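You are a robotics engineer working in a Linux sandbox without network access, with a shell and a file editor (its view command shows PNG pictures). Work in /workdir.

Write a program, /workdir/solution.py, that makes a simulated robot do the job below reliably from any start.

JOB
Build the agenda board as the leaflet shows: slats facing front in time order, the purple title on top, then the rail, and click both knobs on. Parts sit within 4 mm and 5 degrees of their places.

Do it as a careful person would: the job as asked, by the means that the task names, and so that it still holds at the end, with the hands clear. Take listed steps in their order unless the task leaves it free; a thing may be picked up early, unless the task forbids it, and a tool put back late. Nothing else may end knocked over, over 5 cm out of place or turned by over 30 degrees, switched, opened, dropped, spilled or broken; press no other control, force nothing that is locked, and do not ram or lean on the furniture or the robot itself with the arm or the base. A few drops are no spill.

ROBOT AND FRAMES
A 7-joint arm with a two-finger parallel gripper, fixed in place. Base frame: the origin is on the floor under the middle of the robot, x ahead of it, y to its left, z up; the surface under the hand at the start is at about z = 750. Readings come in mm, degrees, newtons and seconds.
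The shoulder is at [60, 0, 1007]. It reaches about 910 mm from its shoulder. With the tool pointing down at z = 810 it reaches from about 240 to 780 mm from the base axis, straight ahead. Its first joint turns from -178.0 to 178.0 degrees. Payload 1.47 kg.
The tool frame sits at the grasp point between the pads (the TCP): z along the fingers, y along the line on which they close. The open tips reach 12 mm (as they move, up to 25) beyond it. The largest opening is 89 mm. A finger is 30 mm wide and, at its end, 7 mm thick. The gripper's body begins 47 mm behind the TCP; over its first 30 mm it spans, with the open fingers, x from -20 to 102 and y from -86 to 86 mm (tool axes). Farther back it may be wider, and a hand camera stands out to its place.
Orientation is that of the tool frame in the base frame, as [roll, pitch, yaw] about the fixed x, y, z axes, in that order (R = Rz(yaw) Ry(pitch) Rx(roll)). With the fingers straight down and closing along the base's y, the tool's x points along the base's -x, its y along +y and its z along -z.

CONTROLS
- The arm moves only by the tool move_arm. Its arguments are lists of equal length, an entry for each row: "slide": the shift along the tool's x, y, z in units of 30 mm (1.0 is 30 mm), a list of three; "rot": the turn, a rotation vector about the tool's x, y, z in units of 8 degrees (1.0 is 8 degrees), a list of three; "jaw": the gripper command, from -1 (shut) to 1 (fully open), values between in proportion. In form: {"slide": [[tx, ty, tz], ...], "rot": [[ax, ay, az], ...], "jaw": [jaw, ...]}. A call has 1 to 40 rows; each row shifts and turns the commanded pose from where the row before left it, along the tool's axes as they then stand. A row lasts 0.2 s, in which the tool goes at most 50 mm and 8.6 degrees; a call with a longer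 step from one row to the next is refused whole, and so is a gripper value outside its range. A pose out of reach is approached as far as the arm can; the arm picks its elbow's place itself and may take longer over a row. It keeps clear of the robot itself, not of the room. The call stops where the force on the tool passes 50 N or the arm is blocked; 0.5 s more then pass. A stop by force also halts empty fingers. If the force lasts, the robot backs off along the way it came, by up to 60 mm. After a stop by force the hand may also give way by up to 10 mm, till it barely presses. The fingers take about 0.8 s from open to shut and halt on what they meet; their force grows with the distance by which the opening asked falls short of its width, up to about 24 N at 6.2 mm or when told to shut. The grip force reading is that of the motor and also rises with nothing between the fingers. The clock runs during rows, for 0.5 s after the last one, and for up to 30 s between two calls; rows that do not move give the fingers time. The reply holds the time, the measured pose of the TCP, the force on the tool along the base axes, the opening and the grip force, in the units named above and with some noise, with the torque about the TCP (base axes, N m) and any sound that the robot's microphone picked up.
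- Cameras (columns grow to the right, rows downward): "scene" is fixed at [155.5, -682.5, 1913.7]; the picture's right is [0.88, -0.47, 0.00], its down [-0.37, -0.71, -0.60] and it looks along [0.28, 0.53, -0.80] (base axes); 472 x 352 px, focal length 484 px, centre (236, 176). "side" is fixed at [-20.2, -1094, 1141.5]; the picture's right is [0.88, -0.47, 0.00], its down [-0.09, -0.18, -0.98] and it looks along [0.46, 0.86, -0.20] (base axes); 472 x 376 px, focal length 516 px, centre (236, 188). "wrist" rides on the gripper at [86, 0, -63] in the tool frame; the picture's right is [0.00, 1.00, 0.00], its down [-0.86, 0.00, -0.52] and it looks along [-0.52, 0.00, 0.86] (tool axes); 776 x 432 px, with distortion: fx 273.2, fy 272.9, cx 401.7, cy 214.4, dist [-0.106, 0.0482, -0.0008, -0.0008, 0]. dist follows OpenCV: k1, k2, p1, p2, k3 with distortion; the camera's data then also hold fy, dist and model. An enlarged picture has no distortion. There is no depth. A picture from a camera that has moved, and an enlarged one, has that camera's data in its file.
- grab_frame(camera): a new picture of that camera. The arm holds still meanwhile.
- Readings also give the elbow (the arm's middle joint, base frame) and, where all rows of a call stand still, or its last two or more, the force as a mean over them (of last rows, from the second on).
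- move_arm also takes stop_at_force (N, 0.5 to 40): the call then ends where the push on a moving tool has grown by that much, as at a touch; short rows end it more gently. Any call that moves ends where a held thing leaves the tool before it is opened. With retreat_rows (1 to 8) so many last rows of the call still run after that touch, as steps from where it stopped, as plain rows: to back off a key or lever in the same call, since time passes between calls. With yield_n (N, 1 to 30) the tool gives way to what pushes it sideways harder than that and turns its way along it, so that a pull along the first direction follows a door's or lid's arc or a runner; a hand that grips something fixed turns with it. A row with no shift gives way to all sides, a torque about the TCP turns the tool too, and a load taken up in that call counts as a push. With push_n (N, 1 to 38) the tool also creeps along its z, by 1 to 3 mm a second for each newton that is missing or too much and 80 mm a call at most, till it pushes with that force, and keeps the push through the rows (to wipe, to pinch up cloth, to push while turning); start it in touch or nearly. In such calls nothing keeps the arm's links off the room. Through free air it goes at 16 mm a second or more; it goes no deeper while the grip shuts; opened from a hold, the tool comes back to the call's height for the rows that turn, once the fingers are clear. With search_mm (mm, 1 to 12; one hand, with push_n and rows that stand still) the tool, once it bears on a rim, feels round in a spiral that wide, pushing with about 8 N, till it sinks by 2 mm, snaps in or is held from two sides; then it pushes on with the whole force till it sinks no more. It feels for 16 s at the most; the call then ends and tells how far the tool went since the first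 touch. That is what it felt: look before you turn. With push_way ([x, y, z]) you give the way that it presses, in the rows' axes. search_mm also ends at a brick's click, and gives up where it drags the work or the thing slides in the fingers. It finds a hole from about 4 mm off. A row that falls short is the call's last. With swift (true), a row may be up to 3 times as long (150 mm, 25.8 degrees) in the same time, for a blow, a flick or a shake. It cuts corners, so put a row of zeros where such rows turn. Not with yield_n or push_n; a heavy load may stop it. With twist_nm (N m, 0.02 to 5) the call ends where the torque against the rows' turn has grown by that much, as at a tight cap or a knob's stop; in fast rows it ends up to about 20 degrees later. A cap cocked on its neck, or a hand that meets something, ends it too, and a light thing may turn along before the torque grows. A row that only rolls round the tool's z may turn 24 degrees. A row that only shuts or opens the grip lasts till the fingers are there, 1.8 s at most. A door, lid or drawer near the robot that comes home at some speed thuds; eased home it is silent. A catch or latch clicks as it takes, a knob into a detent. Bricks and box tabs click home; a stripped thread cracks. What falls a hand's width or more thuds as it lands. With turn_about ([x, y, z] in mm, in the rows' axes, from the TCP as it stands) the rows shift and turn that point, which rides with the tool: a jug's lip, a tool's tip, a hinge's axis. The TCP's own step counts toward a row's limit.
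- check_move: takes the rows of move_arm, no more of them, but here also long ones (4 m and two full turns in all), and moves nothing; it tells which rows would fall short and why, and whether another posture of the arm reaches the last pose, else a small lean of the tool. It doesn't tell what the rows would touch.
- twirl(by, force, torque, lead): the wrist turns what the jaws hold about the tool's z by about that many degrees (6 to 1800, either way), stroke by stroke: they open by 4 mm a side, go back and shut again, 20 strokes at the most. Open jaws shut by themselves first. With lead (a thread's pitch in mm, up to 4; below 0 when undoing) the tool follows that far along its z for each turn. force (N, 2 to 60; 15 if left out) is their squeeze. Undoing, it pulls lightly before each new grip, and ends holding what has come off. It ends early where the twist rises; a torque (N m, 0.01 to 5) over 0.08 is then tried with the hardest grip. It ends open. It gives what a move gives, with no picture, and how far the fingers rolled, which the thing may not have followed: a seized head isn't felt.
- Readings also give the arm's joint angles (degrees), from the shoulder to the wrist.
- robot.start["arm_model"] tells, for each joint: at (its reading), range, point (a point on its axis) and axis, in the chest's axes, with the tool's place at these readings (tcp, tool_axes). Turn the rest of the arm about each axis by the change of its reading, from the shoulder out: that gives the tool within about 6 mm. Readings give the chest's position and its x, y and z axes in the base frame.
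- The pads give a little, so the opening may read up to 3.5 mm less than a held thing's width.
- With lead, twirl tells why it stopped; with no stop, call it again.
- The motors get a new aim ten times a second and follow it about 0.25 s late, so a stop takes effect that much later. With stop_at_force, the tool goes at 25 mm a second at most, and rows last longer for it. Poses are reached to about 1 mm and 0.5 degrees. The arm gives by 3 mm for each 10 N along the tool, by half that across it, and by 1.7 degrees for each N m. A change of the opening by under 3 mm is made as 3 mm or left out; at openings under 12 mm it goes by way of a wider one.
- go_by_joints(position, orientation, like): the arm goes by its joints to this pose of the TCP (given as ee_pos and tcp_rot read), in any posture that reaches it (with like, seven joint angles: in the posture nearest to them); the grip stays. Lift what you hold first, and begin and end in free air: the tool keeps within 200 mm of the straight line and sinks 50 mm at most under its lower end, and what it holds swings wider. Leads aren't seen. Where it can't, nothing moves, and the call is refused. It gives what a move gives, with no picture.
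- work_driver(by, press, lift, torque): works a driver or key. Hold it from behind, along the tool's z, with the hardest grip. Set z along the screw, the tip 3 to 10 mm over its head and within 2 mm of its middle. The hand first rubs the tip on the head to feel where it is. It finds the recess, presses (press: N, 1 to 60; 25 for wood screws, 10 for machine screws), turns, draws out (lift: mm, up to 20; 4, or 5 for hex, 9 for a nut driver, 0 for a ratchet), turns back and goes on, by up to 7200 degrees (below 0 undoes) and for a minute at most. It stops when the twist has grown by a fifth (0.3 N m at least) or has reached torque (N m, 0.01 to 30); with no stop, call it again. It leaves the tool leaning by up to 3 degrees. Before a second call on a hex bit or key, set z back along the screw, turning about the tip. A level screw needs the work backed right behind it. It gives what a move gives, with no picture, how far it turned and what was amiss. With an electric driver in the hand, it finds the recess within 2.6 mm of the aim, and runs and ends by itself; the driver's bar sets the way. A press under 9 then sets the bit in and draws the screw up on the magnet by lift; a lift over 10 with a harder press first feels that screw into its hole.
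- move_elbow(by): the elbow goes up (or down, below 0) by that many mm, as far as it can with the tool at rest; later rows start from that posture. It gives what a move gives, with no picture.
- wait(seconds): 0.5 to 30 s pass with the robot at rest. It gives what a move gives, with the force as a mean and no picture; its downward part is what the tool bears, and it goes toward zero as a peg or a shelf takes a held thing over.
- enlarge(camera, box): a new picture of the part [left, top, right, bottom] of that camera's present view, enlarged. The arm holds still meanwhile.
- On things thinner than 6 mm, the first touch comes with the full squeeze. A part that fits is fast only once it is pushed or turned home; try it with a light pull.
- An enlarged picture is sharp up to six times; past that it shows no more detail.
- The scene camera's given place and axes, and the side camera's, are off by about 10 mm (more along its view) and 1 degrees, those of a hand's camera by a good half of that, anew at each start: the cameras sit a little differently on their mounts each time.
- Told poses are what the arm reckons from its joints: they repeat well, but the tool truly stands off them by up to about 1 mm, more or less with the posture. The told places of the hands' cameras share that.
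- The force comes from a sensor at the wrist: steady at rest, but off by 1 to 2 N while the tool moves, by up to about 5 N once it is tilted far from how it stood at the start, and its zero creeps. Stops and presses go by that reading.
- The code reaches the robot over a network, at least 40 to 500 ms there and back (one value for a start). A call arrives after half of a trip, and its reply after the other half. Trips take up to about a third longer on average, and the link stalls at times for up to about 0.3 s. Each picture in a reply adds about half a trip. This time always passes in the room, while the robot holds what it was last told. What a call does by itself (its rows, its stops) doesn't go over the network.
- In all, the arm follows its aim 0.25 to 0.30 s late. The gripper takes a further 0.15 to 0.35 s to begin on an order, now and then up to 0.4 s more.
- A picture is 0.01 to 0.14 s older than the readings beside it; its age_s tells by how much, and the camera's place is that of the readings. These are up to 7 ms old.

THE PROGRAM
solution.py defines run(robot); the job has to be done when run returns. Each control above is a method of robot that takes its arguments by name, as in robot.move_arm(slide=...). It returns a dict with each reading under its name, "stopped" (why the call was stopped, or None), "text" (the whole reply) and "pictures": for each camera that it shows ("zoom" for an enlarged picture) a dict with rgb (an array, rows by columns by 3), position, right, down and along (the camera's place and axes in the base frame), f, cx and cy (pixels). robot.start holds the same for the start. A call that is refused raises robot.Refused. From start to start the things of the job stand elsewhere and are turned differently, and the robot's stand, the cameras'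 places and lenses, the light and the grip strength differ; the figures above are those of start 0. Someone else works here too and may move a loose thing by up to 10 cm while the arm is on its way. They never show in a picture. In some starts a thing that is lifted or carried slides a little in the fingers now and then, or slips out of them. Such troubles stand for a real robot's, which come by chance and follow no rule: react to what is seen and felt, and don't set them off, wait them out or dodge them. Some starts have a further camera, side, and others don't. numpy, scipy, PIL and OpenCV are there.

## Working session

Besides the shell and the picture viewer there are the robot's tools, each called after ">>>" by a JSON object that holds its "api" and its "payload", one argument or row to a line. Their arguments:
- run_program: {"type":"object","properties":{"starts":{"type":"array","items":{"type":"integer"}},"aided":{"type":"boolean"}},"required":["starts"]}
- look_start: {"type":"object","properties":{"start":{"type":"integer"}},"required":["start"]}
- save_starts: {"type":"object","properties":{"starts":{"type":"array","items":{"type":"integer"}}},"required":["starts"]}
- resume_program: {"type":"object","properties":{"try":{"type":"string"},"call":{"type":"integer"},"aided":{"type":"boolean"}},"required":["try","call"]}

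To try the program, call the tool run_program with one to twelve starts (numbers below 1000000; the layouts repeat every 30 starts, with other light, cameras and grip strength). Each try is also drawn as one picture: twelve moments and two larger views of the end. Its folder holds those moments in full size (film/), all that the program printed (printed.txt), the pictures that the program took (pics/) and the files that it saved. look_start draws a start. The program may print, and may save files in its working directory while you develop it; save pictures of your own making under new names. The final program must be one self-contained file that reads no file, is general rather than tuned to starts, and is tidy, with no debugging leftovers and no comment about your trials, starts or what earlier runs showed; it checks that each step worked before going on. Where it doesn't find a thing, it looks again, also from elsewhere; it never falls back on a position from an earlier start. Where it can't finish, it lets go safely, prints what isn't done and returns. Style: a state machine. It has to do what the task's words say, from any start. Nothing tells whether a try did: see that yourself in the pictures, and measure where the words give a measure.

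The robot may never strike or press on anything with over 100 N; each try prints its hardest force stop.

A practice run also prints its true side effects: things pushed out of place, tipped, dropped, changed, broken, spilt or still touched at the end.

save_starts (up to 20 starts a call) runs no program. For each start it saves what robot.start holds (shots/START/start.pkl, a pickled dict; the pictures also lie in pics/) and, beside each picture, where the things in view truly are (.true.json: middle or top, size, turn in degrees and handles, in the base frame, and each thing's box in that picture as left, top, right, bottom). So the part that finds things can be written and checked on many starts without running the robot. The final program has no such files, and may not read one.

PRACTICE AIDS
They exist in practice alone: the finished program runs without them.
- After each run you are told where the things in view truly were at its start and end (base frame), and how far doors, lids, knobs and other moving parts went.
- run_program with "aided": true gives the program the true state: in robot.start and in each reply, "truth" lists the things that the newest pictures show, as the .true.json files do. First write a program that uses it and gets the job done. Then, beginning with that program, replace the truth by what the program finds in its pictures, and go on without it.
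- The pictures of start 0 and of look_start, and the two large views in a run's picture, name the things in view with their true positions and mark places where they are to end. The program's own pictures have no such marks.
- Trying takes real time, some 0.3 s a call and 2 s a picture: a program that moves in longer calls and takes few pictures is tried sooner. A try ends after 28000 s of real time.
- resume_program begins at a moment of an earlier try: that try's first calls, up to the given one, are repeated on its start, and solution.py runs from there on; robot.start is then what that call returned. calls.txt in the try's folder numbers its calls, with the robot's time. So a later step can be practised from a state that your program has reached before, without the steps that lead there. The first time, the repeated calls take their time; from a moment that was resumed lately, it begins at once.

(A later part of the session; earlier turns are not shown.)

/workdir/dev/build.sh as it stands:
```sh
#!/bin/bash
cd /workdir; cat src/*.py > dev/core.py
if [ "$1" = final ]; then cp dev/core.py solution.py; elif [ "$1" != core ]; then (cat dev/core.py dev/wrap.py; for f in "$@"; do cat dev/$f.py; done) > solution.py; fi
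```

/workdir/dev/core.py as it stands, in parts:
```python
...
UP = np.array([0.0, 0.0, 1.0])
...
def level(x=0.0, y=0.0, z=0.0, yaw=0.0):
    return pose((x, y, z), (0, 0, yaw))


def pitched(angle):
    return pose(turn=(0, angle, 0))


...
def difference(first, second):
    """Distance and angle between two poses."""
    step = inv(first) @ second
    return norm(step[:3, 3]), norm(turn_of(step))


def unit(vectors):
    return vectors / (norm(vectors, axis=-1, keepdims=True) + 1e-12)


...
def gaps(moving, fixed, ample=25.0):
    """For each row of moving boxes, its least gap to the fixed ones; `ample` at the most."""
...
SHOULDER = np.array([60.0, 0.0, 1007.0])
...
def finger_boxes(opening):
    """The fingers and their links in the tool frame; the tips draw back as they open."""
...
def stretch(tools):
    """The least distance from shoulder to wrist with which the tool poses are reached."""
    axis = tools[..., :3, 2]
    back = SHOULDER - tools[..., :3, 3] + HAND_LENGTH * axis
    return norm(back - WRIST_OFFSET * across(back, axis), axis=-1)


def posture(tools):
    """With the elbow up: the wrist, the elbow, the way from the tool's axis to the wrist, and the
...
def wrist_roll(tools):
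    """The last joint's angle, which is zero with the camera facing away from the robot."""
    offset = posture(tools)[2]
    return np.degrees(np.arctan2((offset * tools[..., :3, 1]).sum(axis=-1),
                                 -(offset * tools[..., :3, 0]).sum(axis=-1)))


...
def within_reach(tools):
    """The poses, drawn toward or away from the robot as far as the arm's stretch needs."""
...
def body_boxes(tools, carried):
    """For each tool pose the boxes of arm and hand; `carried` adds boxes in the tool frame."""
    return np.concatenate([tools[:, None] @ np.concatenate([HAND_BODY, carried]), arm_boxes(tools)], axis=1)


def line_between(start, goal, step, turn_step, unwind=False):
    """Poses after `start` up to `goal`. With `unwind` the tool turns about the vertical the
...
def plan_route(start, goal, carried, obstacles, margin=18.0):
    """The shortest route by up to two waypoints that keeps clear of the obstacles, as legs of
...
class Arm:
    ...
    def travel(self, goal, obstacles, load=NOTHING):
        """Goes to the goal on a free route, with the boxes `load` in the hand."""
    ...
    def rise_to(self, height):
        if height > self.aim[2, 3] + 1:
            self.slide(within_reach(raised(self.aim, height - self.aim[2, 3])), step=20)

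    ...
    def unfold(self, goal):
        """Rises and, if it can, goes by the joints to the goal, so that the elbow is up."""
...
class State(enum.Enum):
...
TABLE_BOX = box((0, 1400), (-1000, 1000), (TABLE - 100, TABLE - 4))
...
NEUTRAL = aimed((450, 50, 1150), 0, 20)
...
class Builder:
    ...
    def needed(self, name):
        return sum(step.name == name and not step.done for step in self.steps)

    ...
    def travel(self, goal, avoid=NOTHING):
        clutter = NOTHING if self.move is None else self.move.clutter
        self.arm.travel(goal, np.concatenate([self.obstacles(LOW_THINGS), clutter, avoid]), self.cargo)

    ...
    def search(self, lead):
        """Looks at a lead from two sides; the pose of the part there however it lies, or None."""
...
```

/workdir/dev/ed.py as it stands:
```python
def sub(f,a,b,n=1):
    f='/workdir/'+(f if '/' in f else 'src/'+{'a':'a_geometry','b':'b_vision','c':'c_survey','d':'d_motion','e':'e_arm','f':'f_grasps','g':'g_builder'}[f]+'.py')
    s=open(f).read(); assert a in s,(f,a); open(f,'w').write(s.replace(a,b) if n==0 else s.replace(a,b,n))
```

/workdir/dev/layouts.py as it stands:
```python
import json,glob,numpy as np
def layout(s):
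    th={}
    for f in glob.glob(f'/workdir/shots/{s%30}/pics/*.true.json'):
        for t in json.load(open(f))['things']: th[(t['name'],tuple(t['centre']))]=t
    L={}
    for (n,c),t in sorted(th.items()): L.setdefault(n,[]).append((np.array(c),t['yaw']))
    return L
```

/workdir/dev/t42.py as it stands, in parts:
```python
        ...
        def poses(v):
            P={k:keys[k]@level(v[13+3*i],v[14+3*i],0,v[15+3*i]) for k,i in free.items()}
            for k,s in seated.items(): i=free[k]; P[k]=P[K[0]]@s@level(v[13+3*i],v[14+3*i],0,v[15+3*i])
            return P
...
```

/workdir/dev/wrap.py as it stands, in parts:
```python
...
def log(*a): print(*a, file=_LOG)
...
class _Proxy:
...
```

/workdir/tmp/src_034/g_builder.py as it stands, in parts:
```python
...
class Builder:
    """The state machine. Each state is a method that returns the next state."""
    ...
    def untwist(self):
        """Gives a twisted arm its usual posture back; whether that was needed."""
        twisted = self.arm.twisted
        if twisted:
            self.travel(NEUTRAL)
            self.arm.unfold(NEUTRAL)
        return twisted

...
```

```bash
cd /workdir/dev; cat > t61.py <<'EOF'
from core import *
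import glob,re,collections
np.set_printoptions(precision=0,suppress=True,linewidth=200)
def P(p,r):
    T=np.eye(4);T[:3,:3]=Rotation.from_euler('xyz',r,degrees=True).as_matrix();T[:3,3]=p;return T
def bend(tools):
    wrist,elbow,offset,forearm=posture(tools)
    return np.degrees(np.arctan2((forearm*offset).sum(-1),-(forearm*tools[...,:3,2]).sum(-1)))
def swivel(tools):
    wrist,elbow,offset,forearm=posture(tools)
    side=np.cross(offset,tools[...,:3,2]); n=unit(np.cross(UP,elbow-SHOULDER+1e-3*(wrist-SHOULDER)))
    n=unit(np.cross(UP,wrist-SHOULDER))
    return np.degrees(np.arctan2((np.cross(n,side)*forearm).sum(-1),(n*side).sum(-1)))
a=P([629.7,181.3,1042.8],[94.2,-4.2,27.1]);b=P([380.1,360.4,830.5],[180,-40.1,90])
L=within_reach(line_between(a,b,20,4,unwind=True))
print(bend(L));print(wrist_roll(L));print(swivel(L))
rows=[]
for f in sorted(glob.glob('/workdir/runs/03[0-5]_*/log.txt')):
    st='';prev=None
    for l in open(f):
        if l.startswith('=='): st=l.split()[1]
        m=re.search(r'#(\d+) \S+ (\w+) \S* ?\[(.*?)\] \[(.*?)\] F.* j\[(.*?)\]',l)
        if m:
            T=P([float(x) for x in m[3].split(',')],[float(x) for x in m[4].split(',')]);j=[int(x) for x in m[5].split(',')]
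            if prev is not None and difference(prev[0],T)[0]>60:
                L=line_between(prev[0],T,20,4,unwind=True); bb=bend(L)
                rows.append((bb.min(),bb[-1],f.split('/')[-2],m[1],st,prev[1],j))
            prev=T,j
rows.sort(key=lambda r:r[0])
print(len(rows))
for r in rows[:45]: print(round(r[0]),round(r[1]),*r[2:])
EOF
PYTHONPATH=. timeout 500 python3 t61.py
```

```text
Traceback (most recent call last):
  File "/workdir/dev/t61.py", line 1, in <module>
    from core import *
  File "/workdir/dev/core.py", line 14, in <module>
    import cv2
ModuleNotFoundError: No module named 'cv2'
```

```bash
cd /workdir/dev; echo $PYTHONPATH; timeout 500 python3 t61.py
```

```text
[98. 95. 92. 89. 85. 82. 79. 76. 72. 69. 65. 62. 58. 54. 51. 47. 43. 39. 35. 31. 27. 23. 19. 15. 11.  7.  3. -1. -5. -9. -4. -0.  4.  7. 11. 15. 18. 22. 25. 29.]
[  39.   40.   42.   43.   44.   45.   46.   47.   48.   49.   49.   50.   50.   51.   51.   51.   52.   52.   52.   52.   53.   53.   53.   54.   55.   56.   58.   62.   70.  167. -137. -130. -127.
 -125. -124. -123. -123. -122. -122. -122.]
[-102. -103. -103. -104. -104. -104. -104. -104. -104. -103. -103. -103. -102. -101. -101. -100.  -99.  -98.  -97.  -96.  -95.  -94.  -92.  -90.  -88.  -85.  -82.  -77.  -68.   18.   69.   76.   81.
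   84.   87.   89.   91.   93.   95.   97.]
4748
-9 29 035_start141 181 SET_DOWN [50, 36, -11, 86, -74, 96, 37] [-14, 36, 48, 117, -150, -22, 87]
1 53 031_start2 298 SURVEY [40, -12, 10, 163, 48, -1, -92] [-30, -13, 18, 110, 7, 53, -5]
3 19 033_start4 91 SURVEY [58, 15, -11, 130, 47, 3, -89] [62, -8, -25, 138, 10, 18, -64]
3 19 032_start4 93 SURVEY [60, 15, -12, 131, 50, 4, -92] [62, -9, -26, 139, 10, 18, -66]
4 40 033_start2 154 SET_DOWN [73, 46, -22, 77, -70, 95, 29] [107, -45, -75, 148, -21, 24, -44]
5 5 032_start2 386 DRAG [34, 37, 23, 108, -29, 14, 10] [26, 24, 25, 132, -30, 3, 10]
5 40 032_start2 223 SET_DOWN [67, 44, -12, 77, -75, 100, 30] [106, -41, -72, 148, -12, 24, -50]
5 41 031_start2 226 SET_DOWN [64, 44, -7, 77, -78, 101, 30] [104, -38, -71, 148, -5, 24, -55]
5 43 034_start27 288 SET_DOWN [44, 21, -14, 111, -74, 99, 42] [65, -43, -111, 121, -30, 42, -61]
5 5 032_start2 121 PICK [43, 4, 21, 106, -3, 51, 2] [29, 20, 21, 131, 5, 1, -25]
6 6 030_start135 92 INSERT [18, -23, -12, 144, -8, 38, 7] [19, 0, -14, 155, -2, 5, 2]
6 8 031_start2 163 PICK [18, -21, 39, 126, 18, 52, -14] [0, 28, 57, 134, 52, -13, -74]
6 6 031_start2 181 DRAG [33, 24, 16, 129, 14, 5, -32] [4, 16, 42, 148, 21, -3, -43]
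6 6 031_start9 184 INSERT [9, -34, -6, 153, 3, 41, -17] [25, -8, -18, 164, 20, 5, -32]
6 6 030_start136 113 INSERT [-23, -22, 22, 143, 16, 39, -17] [-24, 1, 25, 154, 9, 6, -12]
7 67 031_start2 172 FIND [0, 27, 55, 136, 44, -12, -66] [30, 1, 9, 103, -1, 66, 0]
7 7 034_start9 174 INSERT [22, -35, -18, 153, -9, 42, -8] [35, -10, -32, 165, 3, 5, -19]
7 7 033_start9 245 INSERT [-2, -34, 5, 153, 12, 42, -24] [12, -9, -3, 163, 29, 6, -38]
8 8 032_start9 178 INSERT [7, -33, -4, 152, 5, 42, -19] [21, -9, -14, 164, 21, 6, -33]
8 70 032_start2 130 FIND [29, 20, 21, 131, 4, 1, -24] [36, 19, 9, 80, -4, 70, 3]
9 9 031_start2 137 DRAG [37, 36, 16, 108, -5, 13, -15] [24, 25, 24, 129, -2, 5, -21]
9 9 032_start2 361 PICK [20, 7, 48, 104, -7, 54, 5] [29, 33, 27, 113, -31, 10, 12]
10 45 030_start135 94 RELEASE [19, 0, -14, 155, -2, 5, 2] [19, -25, -12, 140, -8, 45, 7]
10 59 031_start9 293 SURVEY [48, 13, -4, 130, 42, 10, -102] [-5, -35, -16, 125, -14, 60, 11]
10 10 030_start137 90 INSERT [49, -12, -27, 134, -16, 39, 24] [45, 9, -25, 143, -4, 9, 16]
10 10 035_start139 90 INSERT [-26, -10, 30, 131, 2, 37, 8] [-24, 12, 26, 138, -35, 12, 38]
10 10 031_start17 184 INSERT [37, -12, -16, 134, -13, 38, 21] [35, 8, -15, 144, -12, 9, 23]
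10 10 033_start17 158 INSERT [10, -11, 10, 134, -4, 37, 15] [10, 8, 8, 143, -24, 10, 32]
10 10 032_start17 177 INSERT [150, 17, -132, 134, 14, 39, 2] [149, -13, -133, 140, -46, 15, 48]
11 49 031_start9 186 RELEASE [25, -8, -18, 164, 20, 5, -32] [9, -36, -5, 148, 3, 48, -16]
11 45 030_start136 115 RELEASE [-24, 1, 25, 154, 9, 6, -12] [-25, -26, 22, 138, 17, 47, -17]
11 64 032_start2 390 FIND [14, 17, 37, 137, -24, 6, 4] [-9, -11, 48, 113, 10, 64, -8]
11 47 031_start18 244 SET_DOWN [52, 1, -1, 131, 36, 24, -78] [20, -10, 31, 145, -36, 44, 107]
11 11 030_start136 136 INSERT [-22, -23, 21, 143, 16, 39, -16] [-22, -4, 24, 153, 14, 11, -15]
11 11 030_start135 116 INSERT [7, -22, -1, 144, -1, 38, 1] [6, -5, -1, 154, -1, 11, 1]
11 49 034_start9 176 RELEASE [35, -10, -32, 165, 3, 5, -19] [21, -37, -16, 148, -7, 49, -8]
11 49 033_start9 247 RELEASE [12, -9, -3, 163, 29, 6, -38] [-1, -36, 4, 147, 10, 49, -22]
11 59 032_start9 331 SURVEY [62, 14, -19, 128, 51, 15, -110] [4, -36, -22, 125, -20, 62, 16]
12 12 030_start131 90 INSERT [12, -2, -9, 125, -3, 37, 6] [10, 16, -7, 133, 2, 11, 3]
12 12 031_start17 290 INSERT [50, -13, -29, 137, -23, 32, 29] [48, 1, -30, 144, -20, 11, 29]
12 12 030_start133 243 FIND [8, -31, 1, 122, -2, 69, 9] [10, -23, -2, 148, -3, 12, 2]
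12 12 033_start9 335 INSERT [18, -34, -15, 153, -5, 41, -12] [25, -15, -23, 164, 2, 10, -19]
12 70 031_start2 184 FIND [-59, 6, 104, 152, 26, 7, -46] [-135, 35, 156, 121, -22, 73, 25]
12 12 033_start17 297 INSERT [63, -15, -41, 136, -28, 34, 33] [63, 2, -44, 144, -18, 11, 28]
12 12 034_start23 321 PICK [50, -29, 2, 143, 2, 37, -2] [47, 2, -10, 141, -13, 12, -42]
```

```bash
cd /workdir/dev; sed -i 's/rows.append((bb.min(),bb\[-1\]/rows.append((-np.abs(np.diff(wrist_roll(np.array([prev[0],*L])))).max(),bb.min()/' t61.py; sed -i 's/rows\[:45\]/rows[:40]/' t61.py; timeout 500 python3 t61.py | tail -41 | cut -c1-150; cat dry.sh; sed -n 1,60p t11.py
```

```text
4748
-304 -9 035_start141 181 SET_DOWN [50, 36, -11, 86, -74, 96, 37] [-14, 36, 48, 117, -150, -22, 87]
-24 5 034_start27 288 SET_DOWN [44, 21, -14, 111, -74, 99, 42] [65, -43, -111, 121, -30, 42, -61]
-20 7 031_start2 172 FIND [0, 27, 55, 136, 44, -12, -66] [30, 1, 9, 103, -1, 66, 0]
-18 4 033_start2 154 SET_DOWN [73, 46, -22, 77, -70, 95, 29] [107, -45, -75, 148, -21, 24, -44]
-18 6 031_start2 163 PICK [18, -21, 39, 126, 18, 52, -14] [0, 28, 57, 134, 52, -13, -74]
-17 5 032_start2 223 SET_DOWN [67, 44, -12, 77, -75, 100, 30] [106, -41, -72, 148, -12, 24, -50]
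-17 5 031_start2 226 SET_DOWN [64, 44, -7, 77, -78, 101, 30] [104, -38, -71, 148, -5, 24, -55]
-16 56 035_start144 15 STUDY [47, -66, 8, 160, -29, 71, 74] [72, -93, -57, 116, -40, 103, -57]
-16 56 030_start114 15 STUDY [47, -65, 9, 160, -28, 71, 73] [73, -96, -56, 116, -41, 105, -55]
-15 8 032_start2 130 FIND [29, 20, 21, 131, 4, 1, -24] [36, 19, 9, 80, -4, 70, 3]
-12 5 032_start2 121 PICK [43, 4, 21, 106, -3, 51, 2] [29, 20, 21, 131, 5, 1, -25]
-11 41 030_start119 14 STUDY [28, -66, 10, 161, -29, 70, 73] [87, -77, -70, 95, -37, 97, -69]
-11 42 035_start149 14 STUDY [31, -65, 7, 160, -31, 72, 76] [87, -79, -69, 95, -38, 98, -68]
-11 32 032_start14 14 STUDY [50, -32, 12, 145, -34, 47, 72] [99, -64, -68, 110, -28, 92, -75]
-11 32 034_start14 14 STUDY [51, -32, 12, 145, -34, 47, 73] [99, -64, -68, 110, -28, 92, -75]
-11 32 031_start14 14 STUDY [51, -32, 12, 145, -34, 47, 73] [98, -64, -68, 110, -27, 92, -75]
-11 32 033_start14 14 STUDY [51, -32, 12, 145, -34, 47, 73] [99, -65, -68, 111, -28, 92, -75]
-11 32 030_start134 14 STUDY [51, -32, 12, 145, -34, 47, 73] [98, -64, -68, 111, -27, 92, -75]
-11 32 035_start134 14 STUDY [50, -32, 13, 145, -33, 47, 72] [98, -64, -68, 111, -28, 92, -75]
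-10 30 031_start18 252 FIND [12, 3, 26, 146, -60, 34, 119] [39, -75, -15, 164, -24, 61, 20]
-10 31 033_start9 426 FIND [-56, 4, 36, 145, -60, 36, 120] [-17, -69, -20, 161, -32, 59, 25]
-10 28 033_start9 410 PICK [38, -43, 0, 156, 1, 33, -1] [65, 34, -54, 114, 65, 68, -124]
-10 17 031_start9 135 DRAG [70, -27, -25, 142, -23, 30, 16] [54, 30, -6, 110, -65, 42, 118]
-10 20 035_start141 189 FIND [20, 28, 3, 126, -101, -36, 42] [61, 39, -50, 55, -150, -92, 163]
-10 12 030_start133 236 CHECK [-130, -19, 146, 93, -7, 60, 61] [-130, 29, 137, 144, -50, 21, 37]
-10 58 033_start9 15 STUDY [36, -47, 15, 149, -14, 60, 58] [64, -79, -53, 126, -32, 102, -66]
-10 58 032_start9 15 STUDY [56, -46, 0, 148, -28, 65, 70] [74, -91, -49, 125, -39, 111, -55]
-10 58 034_start9 15 STUDY [55, -45, 1, 148, -28, 64, 70] [74, -91, -49, 126, -38, 110, -55]
-10 58 031_start9 15 STUDY [56, -46, 1, 148, -28, 65, 70] [74, -91, -49, 125, -39, 111, -54]
-10 25 032_start9 232 PICK [24, -7, 15, 127, 4, 25, -3] [15, 56, 13, 52, 20, 75, -85]
-10 24 031_start9 119 PICK [44, -25, 0, 143, 0, 28, 0] [50, 30, -30, 109, 59, 52, -120]
-9 25 031_start9 141 FIND [48, 21, -14, 123, -79, 30, 123] [21, 26, 4, 66, -2, 88, 1]
-9 25 035_start144 22 FIND [14, -15, -52, 119, 22, 89, -120] [-18, -20, 9, 140, 6, 25, -4]
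-9 26 034_start12 392 FIND [40, 7, -35, 114, -24, 39, 56] [34, -42, -37, 148, -45, 37, 33]
-9 24 034_start23 246 PICK [-10, -44, 17, 159, 26, 25, -19] [-29, 20, 6, 129, 82, 95, 121]
-9 26 030_start114 22 FIND [17, -17, -53, 119, 21, 89, -119] [-17, -20, 8, 140, 6, 26, -5]
-9 25 035_start144 182 PICK [13, -59, 2, 170, 4, 24, -2] [137, -72, -119, 56, 16, 135, -19]
-9 29 031_start5 165 PICK [5, 4, 31, 115, -4, 29, 3] [-2, 59, 39, 58, -3, 61, -70]
-9 15 030_start133 314 CHECK [18, 7, 16, 102, -22, 67, 81] [31, -30, -11, 153, -16, 16, 12]
-9 29 031_start5 178 PICK [13, 7, 24, 112, -5, 30, 3] [1, 58, 32, 56, 2, 62, -72]
#!/bin/bash
# dry.sh what seed : both cores, only lines with a drag or a trouble
(timeout 560 python t21.py $1 $2 0 2 > /tmp/o1 2>&1 &  timeout 560 python t21.py $1 $2 1 2 > /tmp/o2 2>&1; wait)
echo "$1: $(cat /tmp/o1 /tmp/o2 | wc -l) cases, $(cat /tmp/o1 /tmp/o2 | grep -c 'Not done') failed, $(cat /tmp/o1 /tmp/o2 | grep -c 'drag') dragged"
cat /tmp/o1 /tmp/o2 | grep -E "${3:-!|Error}" | sed -E 's/ l0.0 sp[0-9]+//g; s/ +/ /g; s/\[ /[/g; s/\. / /g; s/\.\]/]/g; s/ [0-9.]+s / /g' | cut -c1-${4:-260}
# dry run of the state machine with a fake robot and true poses
from core import *
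import core, pickle, sys, time
from layouts import layout
np.set_printoptions(precision=0,suppress=True,linewidth=200)
class Fake:
    class Refused(Exception): pass
    def __init__(s,n):
        s.start=pickle.load(open(f'/workdir/shots/{n}/start.pkl','rb')); s.T=aimed(s.start['ee_pos'],180,0); s.w=89; s.worst=99; s.rows=0
        s.T[:3,:3]=Rotation.from_euler('xyz',s.start['tcp_rot'],degrees=True).as_matrix()
    def rep(s): return {'ee_pos':s.T[:3,3],'tcp_rot':Rotation.from_matrix(s.T[:3,:3]).as_euler('xyz',degrees=True),'width':s.w,'contact_force':[0,0,0],'elbow':posture(s.T)[1],'joint angles':[0]*7,'stopped':None,'text':'','heard':'snap'}
    def move_arm(s,slide,rot,jaw,**k):
        for a,b in zip(slide,rot):
            assert norm(a)*30<=50 and norm(b)*8<=8.6
            s.T=s.T@pose(np.array(a)*30,np.array(b)*8); s.rows+=1
            sp=spare_reach(s.T[None])
            if sp<s.worst and s.b.state!='SURVEY': s.worst=sp; s.where=(s.b.state,s.b.step and s.b.step.name,s.T[:3,3].round(),round(float(stretch(s.T))))
            if s.b.state=='DRAG' and k.get('stop_at_force')==3 and s.T[2,3]<s.b.touch[2,3]+6: return {**s.rep(),'stopped':'force'}
        s.w=(jaw[-1]+1)/2*89
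        if s.w<1 and s.b.move: s.w=s.b.move.grasp.width
        return s.rep()
    def go_by_joints(s,position,orientation,like):
        s.T=pose(position); s.T[:3,:3]=Rotation.from_euler('xyz',orientation,degrees=True).as_matrix(); return s.rep()
class PV:
    def __init__(s,pts): s.pts=pts
    def clutter(s,near): return NOTHING
    def clearance(s,p):
        from scipy.spatial import cKDTree
        return cKDTree(s.pts).query(p[...,:2])[0]-5
class B(Builder):
    def survey(s):
        L=s.L; P=lambda n,z:[level(c[0],c[1],z,y) for c,y in L[n]]
        s.plinth=P('agenda plinth',750)[0]; s.plinth_seen=True; s.steps=leaflet_steps(s.plinth)
        s.leads={'post':P('grooved post',756),'rail':P('top rail',764),'knob':P('black knob',750),**{c:P(c+' slat',756) for c in SLAT_HUES}}
        pts=np.vstack([mapped(a,KINDS[n].shape.points) for n,v in s.leads.items() for a in v]+[mapped(s.plinth,PLINTH.points)]+[mapped(a,box_corners((-30,0,30),(-30,0,30),(0,))) for a in s.leads['post']])
        s.plan_view=PV(pts[:,:2]); s.table_edge=max(485,pts[:,1].max()+40)
        s.arm.close_picture=lambda *a:type('P',(),dict(camera=np.eye(4)))(); s.arm.unfold(NEUTRAL); return State.FIND
    def measure(s,p,g,*a): return g
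    def examine(s,lead): s.look_at(s.kind.shape,lead,35,azimuth(lead[:3,3])+180); return lead
    def measure_held(s,*a,**k): pass
    def align(s): return s.move.place
    def plan(s):
        r=super().plan(); m=s.move
        if m is None: return r
        g=m.grasp
        t=np.array([raised(g.tipped(m.source),h)@g.frame for h in (0,s.kind.lift)])
        if not m.direct or spare_reach(t)<6 or abs(g.lean)>4: s.notes.append(f"{s.step.name}{'' if m.direct else '*'}(t{np.degrees(np.arccos(-g.frame[2,2])):.0f} o{norm(g.frame[:2,3]):.0f} l{g.lean} sp{spare_reach(t):.0f})")
        return r
    def best_resting_place(s):
        t=time.time(); r=super().best_resting_place(); s.notes.append(f'@{r[:3,3]}z{r[2,2]:.0f} {time.time()-t:.1f}s'); return r
    def best_drag(s,at):
        t=time.time(); a,b=super().best_drag(at); s.touch=a
        s.notes.append(f'drag {b[:2,3]} t{np.degrees(np.arccos(-a[2,2])):.0f} {time.time()-t:.1f}s' if a is not None else 'nodrag'); return a,b
    def clutter_around(s,at): return NOTHING
    def measure_spread(s): pass
    def plinth_in_view(s): return s.plinth
    def orient(s):
        for w in (s.plinth,s.plinth@level(yaw=180)):
            s.look_at(PLINTH,w,12,bearing(-w[:3,1]),2.6); e=mapped(inv(w)@s.arm.tool,s.arm.lens[:3,3]); s.notes.append(f'eye{e} f{unit(e+(0,55,0))[1]:.2f}')
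        s.front_known=True; return State.FIND
```

```bash
cd /workdir/dev; cat > e1.py <<'EOF'
from ed import sub
sub('d','''def spare_reach(tools):''','''def wrist_bend(tools):
    """The angle between forearm and tool; a little below zero, the wrist may flip over."""
    _, _, offset, forearm = posture(tools)
    return np.degrees(np.arctan2((forearm * offset).sum(axis=-1),
                                 -(forearm * tools[..., :3, 2]).sum(axis=-1)))


def spare_reach(tools):''')
sub('d','''    poses; None if there is none. Near a tight end, that end's own gap is enough. No detour
    leads toward the back of the table, where the leaflet stands."""
    ends = np.array([start, goal])
    end_gaps = gaps(body_boxes(ends, carried), obstacles)
''','''    poses; None if there is none. Near a tight end, that end's own gap is enough. No detour
    leads toward the back of the table, where the leaflet stands, and none flips the wrist."""
    ends = np.array([start, goal])
    end_gaps = gaps(body_boxes(ends, carried), obstacles)
    least_bend = min(SAFE_BEND, wrist_bend(ends).min() - 3)
''')
sub('d','''        poses[-1] = last
''','''        poses[-1] = last
        if wrist_bend(poses).min() < least_bend or (np.abs(np.diff(wrist_roll(poses))) > 90).any():
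            return None
''')
sub('d','''FULL_OPENING, FINGER_REACH =''','''LEAST_BEND, SAFE_BEND = 2.0, 12.0
FULL_OPENING, FINGER_REACH =''')
sub('f','''    if spare < 0 or tools[0, 2, 2] > 0.1:''','''    if spare < 0 or tools[0, 2, 2] > 0.1 or wrist_bend(tools).min() < LEAST_BEND:''')
sub('e','''    @property
    def twisted(self):
        return abs(self.joints[2]) > 60
''','''    @property
    def flipped(self):
        return abs(self.joints[4]) > 90 and self.joints[5] < 0

    @property
    def twisted(self):
        return self.flipped or abs(self.joints[2]) > 60
''')
sub('g','''        """Gives a twisted arm its usual posture back; whether that was needed."""
        twisted = self.arm.twisted
        if twisted:
            self.travel(NEUTRAL)
            self.arm.unfold(NEUTRAL)
        return twisted
''','''        """Gives a twisted arm its usual posture back; whether that was needed. A flipped wrist
        is first stretched out, so that the hand swings little as it turns over."""
        twisted, neutral = self.arm.twisted, NEUTRAL
        if self.arm.flipped:
            neutral = NEUTRAL @ pitched(40) @ level(yaw=wrist_roll(self.arm.aim) - wrist_roll(NEUTRAL))
        if twisted:
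            self.travel(neutral)
            self.arm.unfold(neutral)
        return twisted
''')
EOF
python3 e1.py; ./build.sh core; cat > t62.py <<'EOF'
from core import *
np.set_printoptions(precision=0,suppress=True,linewidth=200)
for a in (-120,-50,0,50,120):
    N=NEUTRAL@pitched(40)@level(yaw=a); print(a, wrist_roll(NEUTRAL), wrist_roll(N), wrist_bend(N), N[:3,2]*100, stretch(N))
def P(p,r):
    T=np.eye(4);T[:3,:3]=Rotation.from_euler('xyz',r,degrees=True).as_matrix();T[:3,3]=p;return T
a=P([679.9,132,992.9],[94.2,-4.2,27.1]);b=P([380.1,360.4,830.5],[180,-40.1,90])
for l in plan_route(a,b,finger_boxes(5),np.array([TABLE_BOX])): print(l[-1][:3,3],wrist_bend(l),wrist_roll(l))
EOF
python3 t62.py
```

```text
-120 9.601248663416843 -99.44681040953044 18.280417671982363 [ 87.  -0. -50.] 247.48803939783642
-50 9.601248663416843 -29.446810409530453 18.280417671982363 [ 87.  -0. -50.] 247.48803939783642
0 9.601248663416843 20.55318959046955 18.280417671982363 [ 87.  -0. -50.] 247.48803939783642
50 9.601248663416843 70.55318959046954 18.280417671982363 [ 87.  -0. -50.] 247.48803939783642
120 9.601248663416843 140.55318959046954 18.280417671982363 [ 87.  -0. -50.] 247.48803939783642
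[ 380.  290. 1050.] [91. 88. 85. 82. 79. 75. 72. 69. 66. 62. 59. 55. 52. 48. 44. 41. 37. 33. 29. 26. 22. 19. 17. 15. 14. 13. 14. 15. 17. 20. 23. 26. 29. 33. 37. 41. 44. 48. 52. 56.] [ 42.  43.  44.  45.  45.  46.  46.  46.  46.  45.  45.  44.  43.  42.  41.  39.  37.  34.  31.  27.  22.  16.   9.   0.  -9. -20. -29. -39. -46. -53. -59. -64. -68. -72. -75. -77. -80. -82. -83.
 -85.]
[380. 360. 830.] [53. 49. 46. 44. 41. 38. 36. 34. 32. 31. 30. 29.] [ -86.  -88.  -90.  -92.  -95.  -98. -102. -105. -109. -113. -118. -122.]
```

```bash
cd /workdir; sed -i 's/ @ level(yaw=wrist_roll(self.arm.aim) - wrist_roll(NEUTRAL))/ @ level(yaw=wrist_roll(self.arm.aim))/' src/g_builder.py; cat > dev/exp5.py <<'EOF'


def run(robot):
    global _B
    proxy = _Proxy(robot)
    proxy.start = dict(robot.start); proxy.start['pictures'] = robot.grab_frame(camera='wrist')['pictures']
    _B = b = Builder(proxy); arm = b.arm
    arm.opening = 0 if arm.width < 6 else arm.width
    print('start', arm.joints.round(), arm.tool[:3, 3], arm.flipped)
    arm.rise_to(1050)
    for k in range(2):
        try: b.untwist()
        except Trouble as e: print(e)
    print('end', arm.joints.round(), arm.tool[:3, 3], arm.width)
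    print(open('log.txt').read())
EOF
dev/build.sh exp5
```

```text
(no output)
```

>>> {"api": "resume_program", "payload": {
  "try": "035_start141",
  "call": 187
}}

```text
start 141: the program ran to its end; ended at 438 s after 6 calls; force stops 0; side effects: none; picture: runs/040_start141/film.png
truly, at the start (base frame, mm): agenda plinth middle [677.0, 113.0, 768.0], turned 165.0 degrees; grooved post middle [709.0, -90.0, 864.0], turned -111.0 degrees; grooved post middle [688.0, -146.0, 864.0], turned 69.0 degrees; blue slat middle [589.0, 363.0, 768.0], turned -96.0 degrees; teal slat middle [690.0, 352.0, 768.0], turned -96.0 degrees; green slat middle [521.0, 371.0, 768.0], turned -96.0 degrees; yellow slat middle [623.0, 359.0, 768.0], turned -96.0 degrees; orange slat middle [488.0, 374.0, 768.0], turned -96.0 degrees; red slat middle [657.0, 356.0, 768.0], turned -96.0 degrees; purple slat middle [555.0, 367.0, 768.0], turned -96.0 degrees; top rail middle [533.0, -108.0, 768.0], turned -120.0 degrees; black knob middle [797.0, -216.0, 763.0], turned -35.0 degrees; black knob middle [724.0, -296.0, 763.0], turned 26.0 degrees; slat rack middle [589.0, 363.0, 757.0], turned -96.0 degrees; rail rest middle [533.0, -108.0, 757.0], turned -120.0 degrees
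truly, at the end (base frame, mm): agenda plinth middle [677.0, 113.0, 768.0], turned 165.0 degrees; grooved post middle [780.0, 86.0, 866.0], turned 166.0 degrees; grooved post middle [575.0, 140.0, 866.0], turned -15.0 degrees; blue slat middle [676.0, 113.0, 798.0], turned 165.0 degrees; teal slat middle [380.0, 361.0, 762.0], turned -90.0 degrees; green slat middle [522.0, 371.0, 768.0], turned -96.0 degrees; yellow slat middle [623.0, 359.0, 768.0], turned -96.0 degrees; orange slat middle [488.0, 374.0, 768.0], turned -96.0 degrees; red slat middle [657.0, 355.0, 768.0], turned -96.0 degrees; purple slat middle [555.0, 367.0, 768.0], turned -96.0 degrees; top rail middle [533.0, -108.0, 768.0], turned -120.0 degrees; black knob middle [797.0, -216.0, 763.0], turned -35.0 degrees; black knob middle [724.0, -296.0, 763.0], turned 26.0 degrees; rail rest middle [533.0, -108.0, 757.0], turned -120.0 degrees
start [  20.   28.    3.  126. -101.  -36.   42.] [379.7 358.8 813.9] True
end [  2. -55.   7. 159.  -8.  16. -64.] [ 450.    50.6 1149.9] 17.9
   #1 428.9 move12  [379.5, 359.6, 1049.0] [179.9, -40.0, 90.1] F[-0.3, 0.0, 0.5] w17.9 j[34, 9, -6, 101, -136, -58, 97] e[145, 49, 1288]  
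  route [array([ 450.,   50., 1150.])] 0.0s
   #2 431.6 move10  [450.6, 51.3, 1149.6] [120.4, -10.2, 84.1] F[0.4, -0.2, 0.4] w17.9 j[-14, -37, 15, 128, -166, -29, 96] e[-70, 47, 1270]  
   ?? text out of reach, approached as far as the arm can: row 1
   #3 432.7 move0  [450.5, 51.5, 1149.2] [120.5, -10.2, 84.1] F[0.3, -0.4, 0.2] w17.9 j[-14, -37, 15, 128, -166, -29, 96] e[-70, 47, 1271]  
   #4 436.7 go_b0  [449.9, 50.6, 1149.8] [120.6, -10.3, 83.8] F[0.4, -0.2, 0.4] w17.9 j[0, -55, 8, 159, -4, 16, -66] e[-151, 7, 1217]  
   #5 437.7 go_b0  [450.0, 50.6, 1149.9] [120.6, -10.3, 83.7] F[0.2, -0.3, 0.2] w17.9 j[2, -55, 7, 159, -8, 16, -64] e[-150, 0, 1218]
```

>>> {"api": "resume_program", "payload": {
  "try": "035_start141",
  "call": 193
}}

```text
start 141: the program ran to its end; ended at 447 s after 5 calls; force stops 0; side effects: none; picture: runs/041_start141/film.png
truly, at the start (base frame, mm): agenda plinth middle [677.0, 113.0, 768.0], turned 165.0 degrees; grooved post middle [709.0, -90.0, 864.0], turned -111.0 degrees; grooved post middle [688.0, -146.0, 864.0], turned 69.0 degrees; blue slat middle [589.0, 363.0, 768.0], turned -96.0 degrees; teal slat middle [690.0, 352.0, 768.0], turned -96.0 degrees; green slat middle [521.0, 371.0, 768.0], turned -96.0 degrees; yellow slat middle [623.0, 359.0, 768.0], turned -96.0 degrees; orange slat middle [488.0, 374.0, 768.0], turned -96.0 degrees; red slat middle [657.0, 356.0, 768.0], turned -96.0 degrees; purple slat middle [555.0, 367.0, 768.0], turned -96.0 degrees; top rail middle [533.0, -108.0, 768.0], turned -120.0 degrees; black knob middle [797.0, -216.0, 763.0], turned -35.0 degrees; black knob middle [724.0, -296.0, 763.0], turned 26.0 degrees; slat rack middle [589.0, 363.0, 757.0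], turned -96.0 degrees; rail rest middle [533.0, -108.0, 757.0], turned -120.0 degrees
truly, at the end (base frame, mm): agenda plinth middle [677.0, 113.0, 768.0], turned 165.0 degrees; grooved post middle [780.0, 86.0, 866.0], turned 166.0 degrees; grooved post middle [575.0, 140.0, 866.0], turned -15.0 degrees; blue slat middle [676.0, 113.0, 798.0], turned 165.0 degrees; teal slat middle [380.0, 361.0, 762.0], turned -90.0 degrees; green slat middle [522.0, 371.0, 768.0], turned -96.0 degrees; yellow slat middle [623.0, 359.0, 768.0], turned -96.0 degrees; orange slat middle [488.0, 374.0, 768.0], turned -96.0 degrees; red slat middle [657.0, 355.0, 768.0], turned -96.0 degrees; purple slat middle [555.0, 367.0, 768.0], turned -96.0 degrees; top rail middle [533.0, -108.0, 768.0], turned -120.0 degrees; black knob middle [797.0, -216.0, 763.0], turned -35.0 degrees; black knob middle [724.0, -296.0, 763.0], turned 26.0 degrees; rail rest middle [533.0, -108.0, 757.0], turned -120.0 degrees
start [ 175.   28. -137.  124. -145.  -56.  143.] [ 235.9  317.  1039.2] True
end [ 10. -55.  -3. 158. -27.  18.  29.] [ 449.6   49.6 1149.5] 88.5
   #1 436.6 move1  [235.8, 316.5, 1049.4] [179.8, -26.9, 60.9] F[0.0, -0.3, 0.1] w88.5 j[172, 30, -136, 122, -144, -58, 142] e[-46, 51, 1281]  
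  route [array([ 450.,   50., 1150.])] 0.0s
   #2 439.8 move12  [450.6, 50.2, 1150.4] [-179.7, -60.2, 0.0] F[-0.2, 0.0, 0.2] w88.5 j[156, 40, -164, 130, -149, -31, 156] e[-69, 73, 1265]  
   ?? text out of reach, approached as far as the arm can: row 1
   #3 441.1 move0  [450.7, 50.4, 1150.1] [-179.5, -60.2, -0.5] F[0.1, -0.3, 0.1] w88.8 j[165, 38, -165, 128, -164, -29, 173] e[-70, 50, 1270]  
   #4 447.3 go_b0  [449.6, 49.6, 1149.5] [-179.2, -60.1, -0.7] F[0.1, -0.3, 0.1] w88.5 j[10, -55, -3, 158, -27, 18, 29] e[-145, -39, 1219]
```

```bash
cd /workdir/dev; cat > e1.py <<'EOF'
from ed import sub
sub('g','''level(yaw=wrist_roll(self.arm.aim))''','''level(yaw=np.copysign(90, -self.arm.joints[6]))''')
sub('g','''        worth_retrying = self.plinth_seen and self.troubled is not State.GAUGE and self.setbacks % 3
        return State.GAUGE if worth_retrying else State.SET_DOWN
''','''        hopeless = self.troubled is State.GAUGE or arm.flipped or not self.plinth_seen
        return State.SET_DOWN if hopeless or self.setbacks % 3 == 0 else State.GAUGE
''')
EOF
python3 e1.py; cd ../runs; sed -n 100,150p 035_start145/log.txt | cut -c1-260; n=$(grep -n "TROUBLE DRAG" 035_start140/log.txt | cut -d: -f1); sed -n "$((n-22)),$((n+45))p" 035_start140/log.txt | cut -c1-220
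```

```text
   #45 100.3 move1  [568.9, 129.4, 1012.4] [179.6, -10.2, -28.0] F[0.1, 0.3, 0.2] w88.3 j[14, 4, 4, 107, -9, 63, 49] e[129, 20, 1296]  
  route [array([ 532.,  171., 1064.])] 0.0s
   #46 102.3 move7  [531.4, 171.1, 1064.1] [179.9, -5.4, 20.2] F[1.0, 0.6, -0.2] w88.3 j[14, 0, 6, 103, 0, 72, 0] e[108, 18, 1300]  
   #47 enlarge [400, 108, 529, 214] (436, 776, 3) f1084.0
   #48 enlarge [281, 72, 488, 265] (436, 776, 3) f595.1
  L018_PLINTH sup 0.97 d [0.04 0.6  0.74] r [ 0.01  0.06 -0.02] at [474.92 176.8  750.79] r[  0.01   0.06 151.81] 0.2s
  L019_POST sup 0.83 d [-0.08 -0.36 -0.09] r [-0.   -0.12  0.07] at [568.71 127.66 757.46] r[ -0.    -0.12 151.89] 0.6s
== FIND post call 48 real 157
== PLAN post call 48 real 157
  grasp [  0.     0.   187.22] r[180. -10.   0.] lean 0.0 direct True
== PICK post call 48 real 157
   #49 104.7 move1  [531.5, 170.6, 1064.2] [-180.0, -5.4, 20.0] F[0.3, 0.2, 0.1] w34.0 j[14, 0, 6, 103, 0, 72, 0] e[108, 18, 1300]  
  route [array([ 640., -139., 1008.])] 0.0s
   #50 107.1 move9  [640.7, -138.3, 1009.1] [179.9, -10.2, 57.8] F[0.2, 0.4, 0.3] w34.0 j[-8, 22, -12, 83, 15, 74, -80] e[215, -32, 1259]  
   #51 enlarge [328, 155, 457, 293] (436, 776, 3) f850.4
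  L020_POST sup 0.76 d [-0.04 -1.33 -0.56] r [ 0.15  0.08 -0.1 ] at [ 641.27 -139.55  755.25] r[ 0.14  0.01 57.42] 0.3s
   #52 111.0 move14 4 [642.1, -139.6, 941.6] [-179.6, -10.0, 57.6] F[0.1, 0.3, 0.3] w34.0 j[-8, 24, -11, 90, 16, 65, -82] e[225, -33, 1252]  
   #53 112.4 move1  [642.1, -139.6, 941.8] [-179.7, -10.0, 57.6] F[0.1, 0.2, 0.6] w18.1 j[-8, 24, -11, 90, 16, 65, -82] e[225, -33, 1252]  
   #54 114.7 move8 12 [641.9, -139.5, 982.4] [-179.7, -10.1, 57.6] F[0.5, 0.0, 1.4] w8.1 j[-8, 23, -11, 85, 15, 70, -81] e[219, -33, 1256]  stopped in row 8: the held thing left the tool; the commanded pose is 
   #55 115.9 move9 5 [642.4, -139.8, 982.4] [-179.7, -10.0, 57.6] F[0.3, 0.0, 0.6] w8.1 j[-8, 23, -11, 85, 15, 70, -81] e[220, -34, 1256]  stopped in row 3: the force on the tool changed by as much as was aske
   #56 117.2 move9 9 [642.4, -140.2, 982.4] [180.0, -10.1, 57.7] F[0.0, 0.4, 0.5] w8.1 j[-8, 23, -11, 86, 15, 70, -81] e[219, -33, 1257]  stopped in row 4: the force on the tool changed by as much as was aske
   #57 118.6 move1  [641.7, -139.6, 982.2] [180.0, -10.1, 57.7] F[0.3, 0.2, 0.1] w34.0 j[-8, 23, -11, 86, 15, 70, -81] e[218, -33, 1257]  
   #58 120.2 move4  [641.7, -140.1, 1046.5] [-179.7, -10.0, 57.6] F[0.3, 0.0, -0.1] w34.0 j[-9, 23, -11, 75, 14, 80, -79] e[218, -36, 1257]  
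!! TROUBLE PICK the post did not come free
== RECOVER post call 58 real 167
== FIND post call 58 real 167
   #59 121.6 move1  [641.8, -140.1, 1046.6] [-179.7, -10.0, 57.6] F[0.0, 0.0, -0.2] w88.8 j[-9, 23, -11, 75, 14, 81, -79] e[218, -36, 1257]  
  route [array([ 529., -113., 1034.])] 0.0s
   #60 124.6 move12  [529.9, -113.3, 1035.6] [-179.6, -34.7, -13.5] F[0.2, 0.5, 0.0] w88.8 j[-14, -21, 0, 141, 1, 25, -1] e[7, 14, 1300]  
   #61 enlarge [324, 49, 465, 206] (436, 776, 3) f727.4
  L021_POST sup 0.85 d [-0.49  0.75 -0.06] r [-0.07 -0.06  0.87] at [ 640.54 -139.54  755.19] r[ 0.07 -0.04 58.29] 1.8s
  L022_POST sup 0.52 d [-0.73  1.14  0.01] r [-0.03 -0.05  2.49] at [ 640.   -139.52  755.26] r[  -0.11    0.04 -120.09] 1.4s
== PLAN post call 61 real 173
  grasp [  0.     0.   187.22] r[180. -10. 180.] lean 0.0 direct True
== PICK post call 61 real 173
   #62 128.1 move1  [530.2, -113.2, 1035.4] [-179.7, -34.6, -13.4] F[0.2, 0.4, 0.3] w34.3 j[-14, -21, 0, 141, 1, 25, -1] e[7, 14, 1300]  
  route [array([ 641., -140., 1007.])] 0.0s
   #63 132.1 move17  [640.9, -138.8, 1007.7] [179.8, -10.1, -121.4] F[-0.1, 0.6, 0.0] w34.3 j[-20, 29, 15, 71, -16, 85, 117] e[241, -51, 1238]  
   #64 enlarge [329, 155, 458, 282] (436, 776, 3) f925.8
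  L023_POST sup 0.86 d [ 1.16 -0.66  0.5 ] r [-0.14  0.13 -0.02] at [ 641.8  -139.25  755.68] r[-0.06  0.09 58.27] 0.3s
   #65 135.9 move14 4 [641.3, -138.8, 943.0] [179.8, -10.1, -121.3] F[0.5, 0.2, 0.1] w34.3 j[-20, 30, 14, 81, -17, 75, 118] e[243, -54, 1235]  
   #66 137.2 move1  [641.4, -138.8, 943.2] [179.8, -10.1, -121.3] F[0.7, 0.1, 0.5] w18.1 j[-20, 30, 14, 81, -17, 75, 118] e[243, -54, 1235]  
   #67 139.4 move8 12 [641.5, -139.3, 982.3] [179.8, -10.1, -121.3] F[0.0, 0.0, -1.4] w18.1 j[-22, 30, 16, 75, -17, 81, 118] e[241, -55, 1237]  
== GAUGE post call 67 real 181
   #68 enlarge [332, 154, 461, 226] (436, 776, 3) f1625.5
   #69 enlarge [325, 166, 454, 432] (436, 776, 3) f426.1
  L024_POST sup 0.87 d [-0.03  0.74 -0.41] r [ 0.38 -0.19 -0.01] at [ 641.93 -139.    795.2 ] r[-0.15 -0.1  58.61] 0.4s
== CARRY post call 69 real 183
  route [array([ 592.,  -89., 1032.]), array([393., 139., 998.])] 0.0s
   #70 141.4 move3  [591.5, -90.3, 1032.7] [179.8, -10.1, -121.3] F[-0.1, 0.0, -0.7] w18.1 j[-21, 16, 18, 86, -14, 84, 120] e[189, -31, 1274]  
   #71 149.0 move35  [391.3, 137.2, 999.6] [179.5, -10.7, 152.1] F[0.5, 0.2, -1.1] w18.1 j[14, -17, 4, 128, 9, 76, -138] e[25, -5, 1303]  
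== RELEASE knob call 325 real 559
   #326 581.9 move1  [734.9, 58.4, 994.4] [-179.7, -21.7, 0.3] F[-0.3, 0.6, 0.2] w42.0 j[-4, 25, 11, 88, -9, 47, 10] e[230, -1, 1251]  
   #327 583.0 move2  [733.3, 58.4, 1030.5] [-179.6, -21.8, 0.3] F[-0.1, 0.6, 0.1] w42.0 j[-4, 24, 12, 84, -8, 52, 9] e[224, 0, 1255]  
== CHECK knob call 327 real 561
   #328 584.7 move1  [733.3, 58.7, 1030.3] [-179.7, -21.8, 0.3] F[-0.4, 0.4, -0.1] w88.4 j[-4, 24, 12, 83, -8, 52, 9] e[225, 0, 1255]  
  route [array([ 665.,  -21., 1049.])] 0.0s
   #329 586.8 move3  [667.4, -19.7, 1048.9] [-179.5, -18.4, -2.0] F[-0.5, 0.4, 0.4] w88.4 j[-11, 11, 10, 96, -2, 55, 1] e[167, -12, 1284]  
   #330 588.8 move3  [667.1, -20.7, 1050.1] [-179.5, -18.5, -2.1] F[-0.4, 0.5, 0.2] w88.4 j[-11, 11, 10, 96, -2, 55, 1] e[166, -12, 1285]  
   #331 589.7 move1  [665.5, -21.1, 1048.7] [-180.0, -16.9, -2.0] F[-0.3, 0.4, 0.2] w88.4 j[-11, 12, 10, 94, -3, 57, 2] e[171, -12, 1283]  
   #332 enlarge [180, 94, 309, 199] (436, 776, 3) f1065.7
   #333 enlarge [272, 114, 401, 326] (436, 776, 3) f542.0
  L125_PLINTH sup 0.96 d [ 0.43 -0.45  0.12] r [-0.   -0.    0.03] at [619.15  55.54 750.14] r[-0.   -0.    0.58] 0.1s
  L126_KNOB sup 0.86 d [-0.46  0.74  0.07] r [-0.03 -0.04  0.  ] at [729.45  57.52 963.59] r[   0.04   -0.04 -179.44] 0.2s
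== FIND knob call 333 real 566
  route [array([ 370.,   -1., 1037.])] 0.0s
   #334 593.4 move8  [371.4, 0.7, 1035.9] [179.9, -30.3, -0.3] F[-0.8, 0.5, 0.3] w88.4 j[-6, -61, 5, 161, 7, 50, -5] e[-168, 30, 1196]  
   #335 enlarge [330, 113, 460, 185] (436, 776, 3) f1599.0
  L127_KNOB sup 0.66 d [ 2.47 12.06 -0.  ] r [0. 0. 0.] at [495.47  11.06 750.  ] r[0. 0. 0.] 0.2s
== PLAN knob call 335 real 568
   #336 grab_frame  (432, 776, 3) f273.2
== DRAG knob call 336 real 572
   #337 grab_frame  (432, 776, 3) f273.2
!! TROUBLE DRAG the knob or its place is out of reach
== RECOVER knob call 337 real 576
== FIND knob call 337 real 576
  route [array([ 373.,    8., 1037.])] 0.0s
   #338 600.4 move1  [373.5, 9.0, 1037.0] [179.9, -30.1, 1.2] F[-0.5, 0.5, 0.1] w88.4 j[-5, -60, 6, 160, 8, 50, -6] e[-167, 26, 1198]  
   #339 enlarge [330, 112, 459, 184] (436, 776, 3) f1608.0
   #340 enlarge [297, 0, 427, 167] (436, 776, 3) f665.8
  L128_PLINTH sup 1.00 d [ 0.29 -1.31  0.62] r [ 0.01  0.01 -0.06] at [619.02  54.68 750.64] r[0.01 0.01 0.5 ] 0.1s
  L129_KNOB sup 0.37 d [-2.34  1.86 -0.  ] r [-0. -0.  0.] at [493.13  12.92 750.  ] r[-0. -0.  0.] 0.1s
  route [array([ 556., -303., 1037.])] 0.0s
   #341 604.8 move10  [555.2, -302.1, 1037.3] [179.8, -30.4, -31.4] F[-0.3, 0.5, 0.1] w88.4 j[-24, 0, -7, 118, -1, 32, 1] e[103, -26, 1300]  
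   #342 enlarge [329, 112, 458, 184] (436, 776, 3) f1608.0
  L130_KNOB sup 0.38 d [ 3.01 -9.89 -0.02] r [ 0. -0.  0.] at [ 664.01 -376.89  749.98] r[ 0. -0. -0.] 0.2s
!! TROUBLE FIND the knob was not found
== RECOVER knob call 342 real 582
== SURVEY knob call 342 real 582
  route [array([ 522., -305., 1163.])] 0.0s
   #343 607.5 move4  [521.9, -304.2, 1163.7] [179.9, -28.2, -33.5] F[-0.5, 0.6, 0.2] w88.4 j[-25, -6, -8, 102, -2, 56, 1] e[75, -15, 1304]  
   #344 grab_frame  (432, 776, 3) f273.2
  route [array([ 357.,   26., 1162.])] 0.0s
   #345 610.5 move10  [357.8, 27.6, 1160.3] [179.4, -30.0, 5.1] F[-0.1, 0.7, 0.1] w88.4 j[-7, -58, 6, 139, 9, 69, -8] e[-158, 34, 1207]  
   #346 grab_frame  (432, 776, 3) f273.2
  route [array([ 523.,  371., 1164.])] 0.0s
   #347 613.7 move10  [525.4, 370.5, 1163.1] [179.7, -27.5, 38.5] F[-0.4, 0.8, 0.2] w88.4 j[1, 3, 39, 92, -3, 58, 2] e[117, 34, 1297]  
   #348 grab_frame  (432, 776, 3) f273.2
  spot black (766,-100,0) (493,8,0) (772,-580,0) (799,-523,0) (748,8,0) 0.7s
== FIND knob call 348 real 589
  route [array([ 654.,  -52., 1038.])] 0.0s
   #349 619.0 move12  [654.6, -52.3, 1038.5] [179.8, -28.7, -4.8] F[-0.5, 0.7, 0.2] w88.4 j[-19, 3, 14, 112, -2, 36, 1] e[129, -10, 1296]  
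   #350 enlarge [358, 112, 487, 184] (436, 776, 3) f1598.7
  L131_KNOB sup 0.76 d [ 0.06  4.06 -0.08] r [-0.  0.  0.] at [766.06 -95.94 749.92] r[-0.  0. -0.] 0.2s
== PLAN knob call 350 real 591
   #351 grab_frame  (432, 776, 3) f273.2
  grasp [ 0.    0.   31.12] r[180. -20.   0.] lean 0.0 direct True
== PICK knob call 351 real 595
   #352 625.0 move1  [654.4, -52.3, 1038.5] [179.8, -28.7, -5.1] F[-0.2, 0.7, 0.2] w42.3 j[-19, 3, 14, 112, -2, 36, 2] e[129, -10, 1296]  
  route [array([766., -96., 826.])] 0.0s
   #353 627.9 move7  [766.5, -98.1, 828.0] [179.6, -20.0, -0.1] F[-0.2, 0.5, 0.1] w42.3 j[-18, 44, 13, 84, -10, 33, -3] e[293, -65, 1181]  
   #354 630.0 move3  [766.6, -97.9, 826.7] [179.6, -20.0, -0.1] F[-0.4, 0.7, 0.2] w42.3 j[-18, 44, 13, 84, -10, 33, -3] e[293, -65, 1180]  
   #355 enlarge [320, 221, 449, 303] (436, 776, 3) f1419.8
  L132_KNOB sup 0.84 d [ 0.76  0.59 -0.27] r [-0.09  0.01 -0.  ] at [765.5  -95.19 749.65] r[-0.01 -0.09  0.  ] 0.6s
   #356 633.3 move10 4 [765.6, -97.2, 781.4] [179.6, -20.0, -0.1] F[-0.4, 0.6, 0.2] w42.3 j[-18, 49, 12, 84, -11, 28, -2] e[306, -67, 1161]  
   #357 635.3 move1  [765.6, -97.0, 781.7] [179.7, -20.0, -0.1] F[-0.5, 0.9, 0.6] w24.8 j[-18, 49, 12, 84, -11, 28, -2] e[306, -67, 1161]  
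   #358 638.0 move10 12 [765.7, -96.4, 826.5] [179.7, -20.0, -0.1] F[-0.4, 0.6, -0.1] w24.8 j[-18, 44, 12, 85, -10, 32, -3] e[293, -64, 1181]  
== GAUGE knob call 358 real 603
   #359 enlarge [320, 248, 449, 351] (436, 776, 3) f1105.7
```

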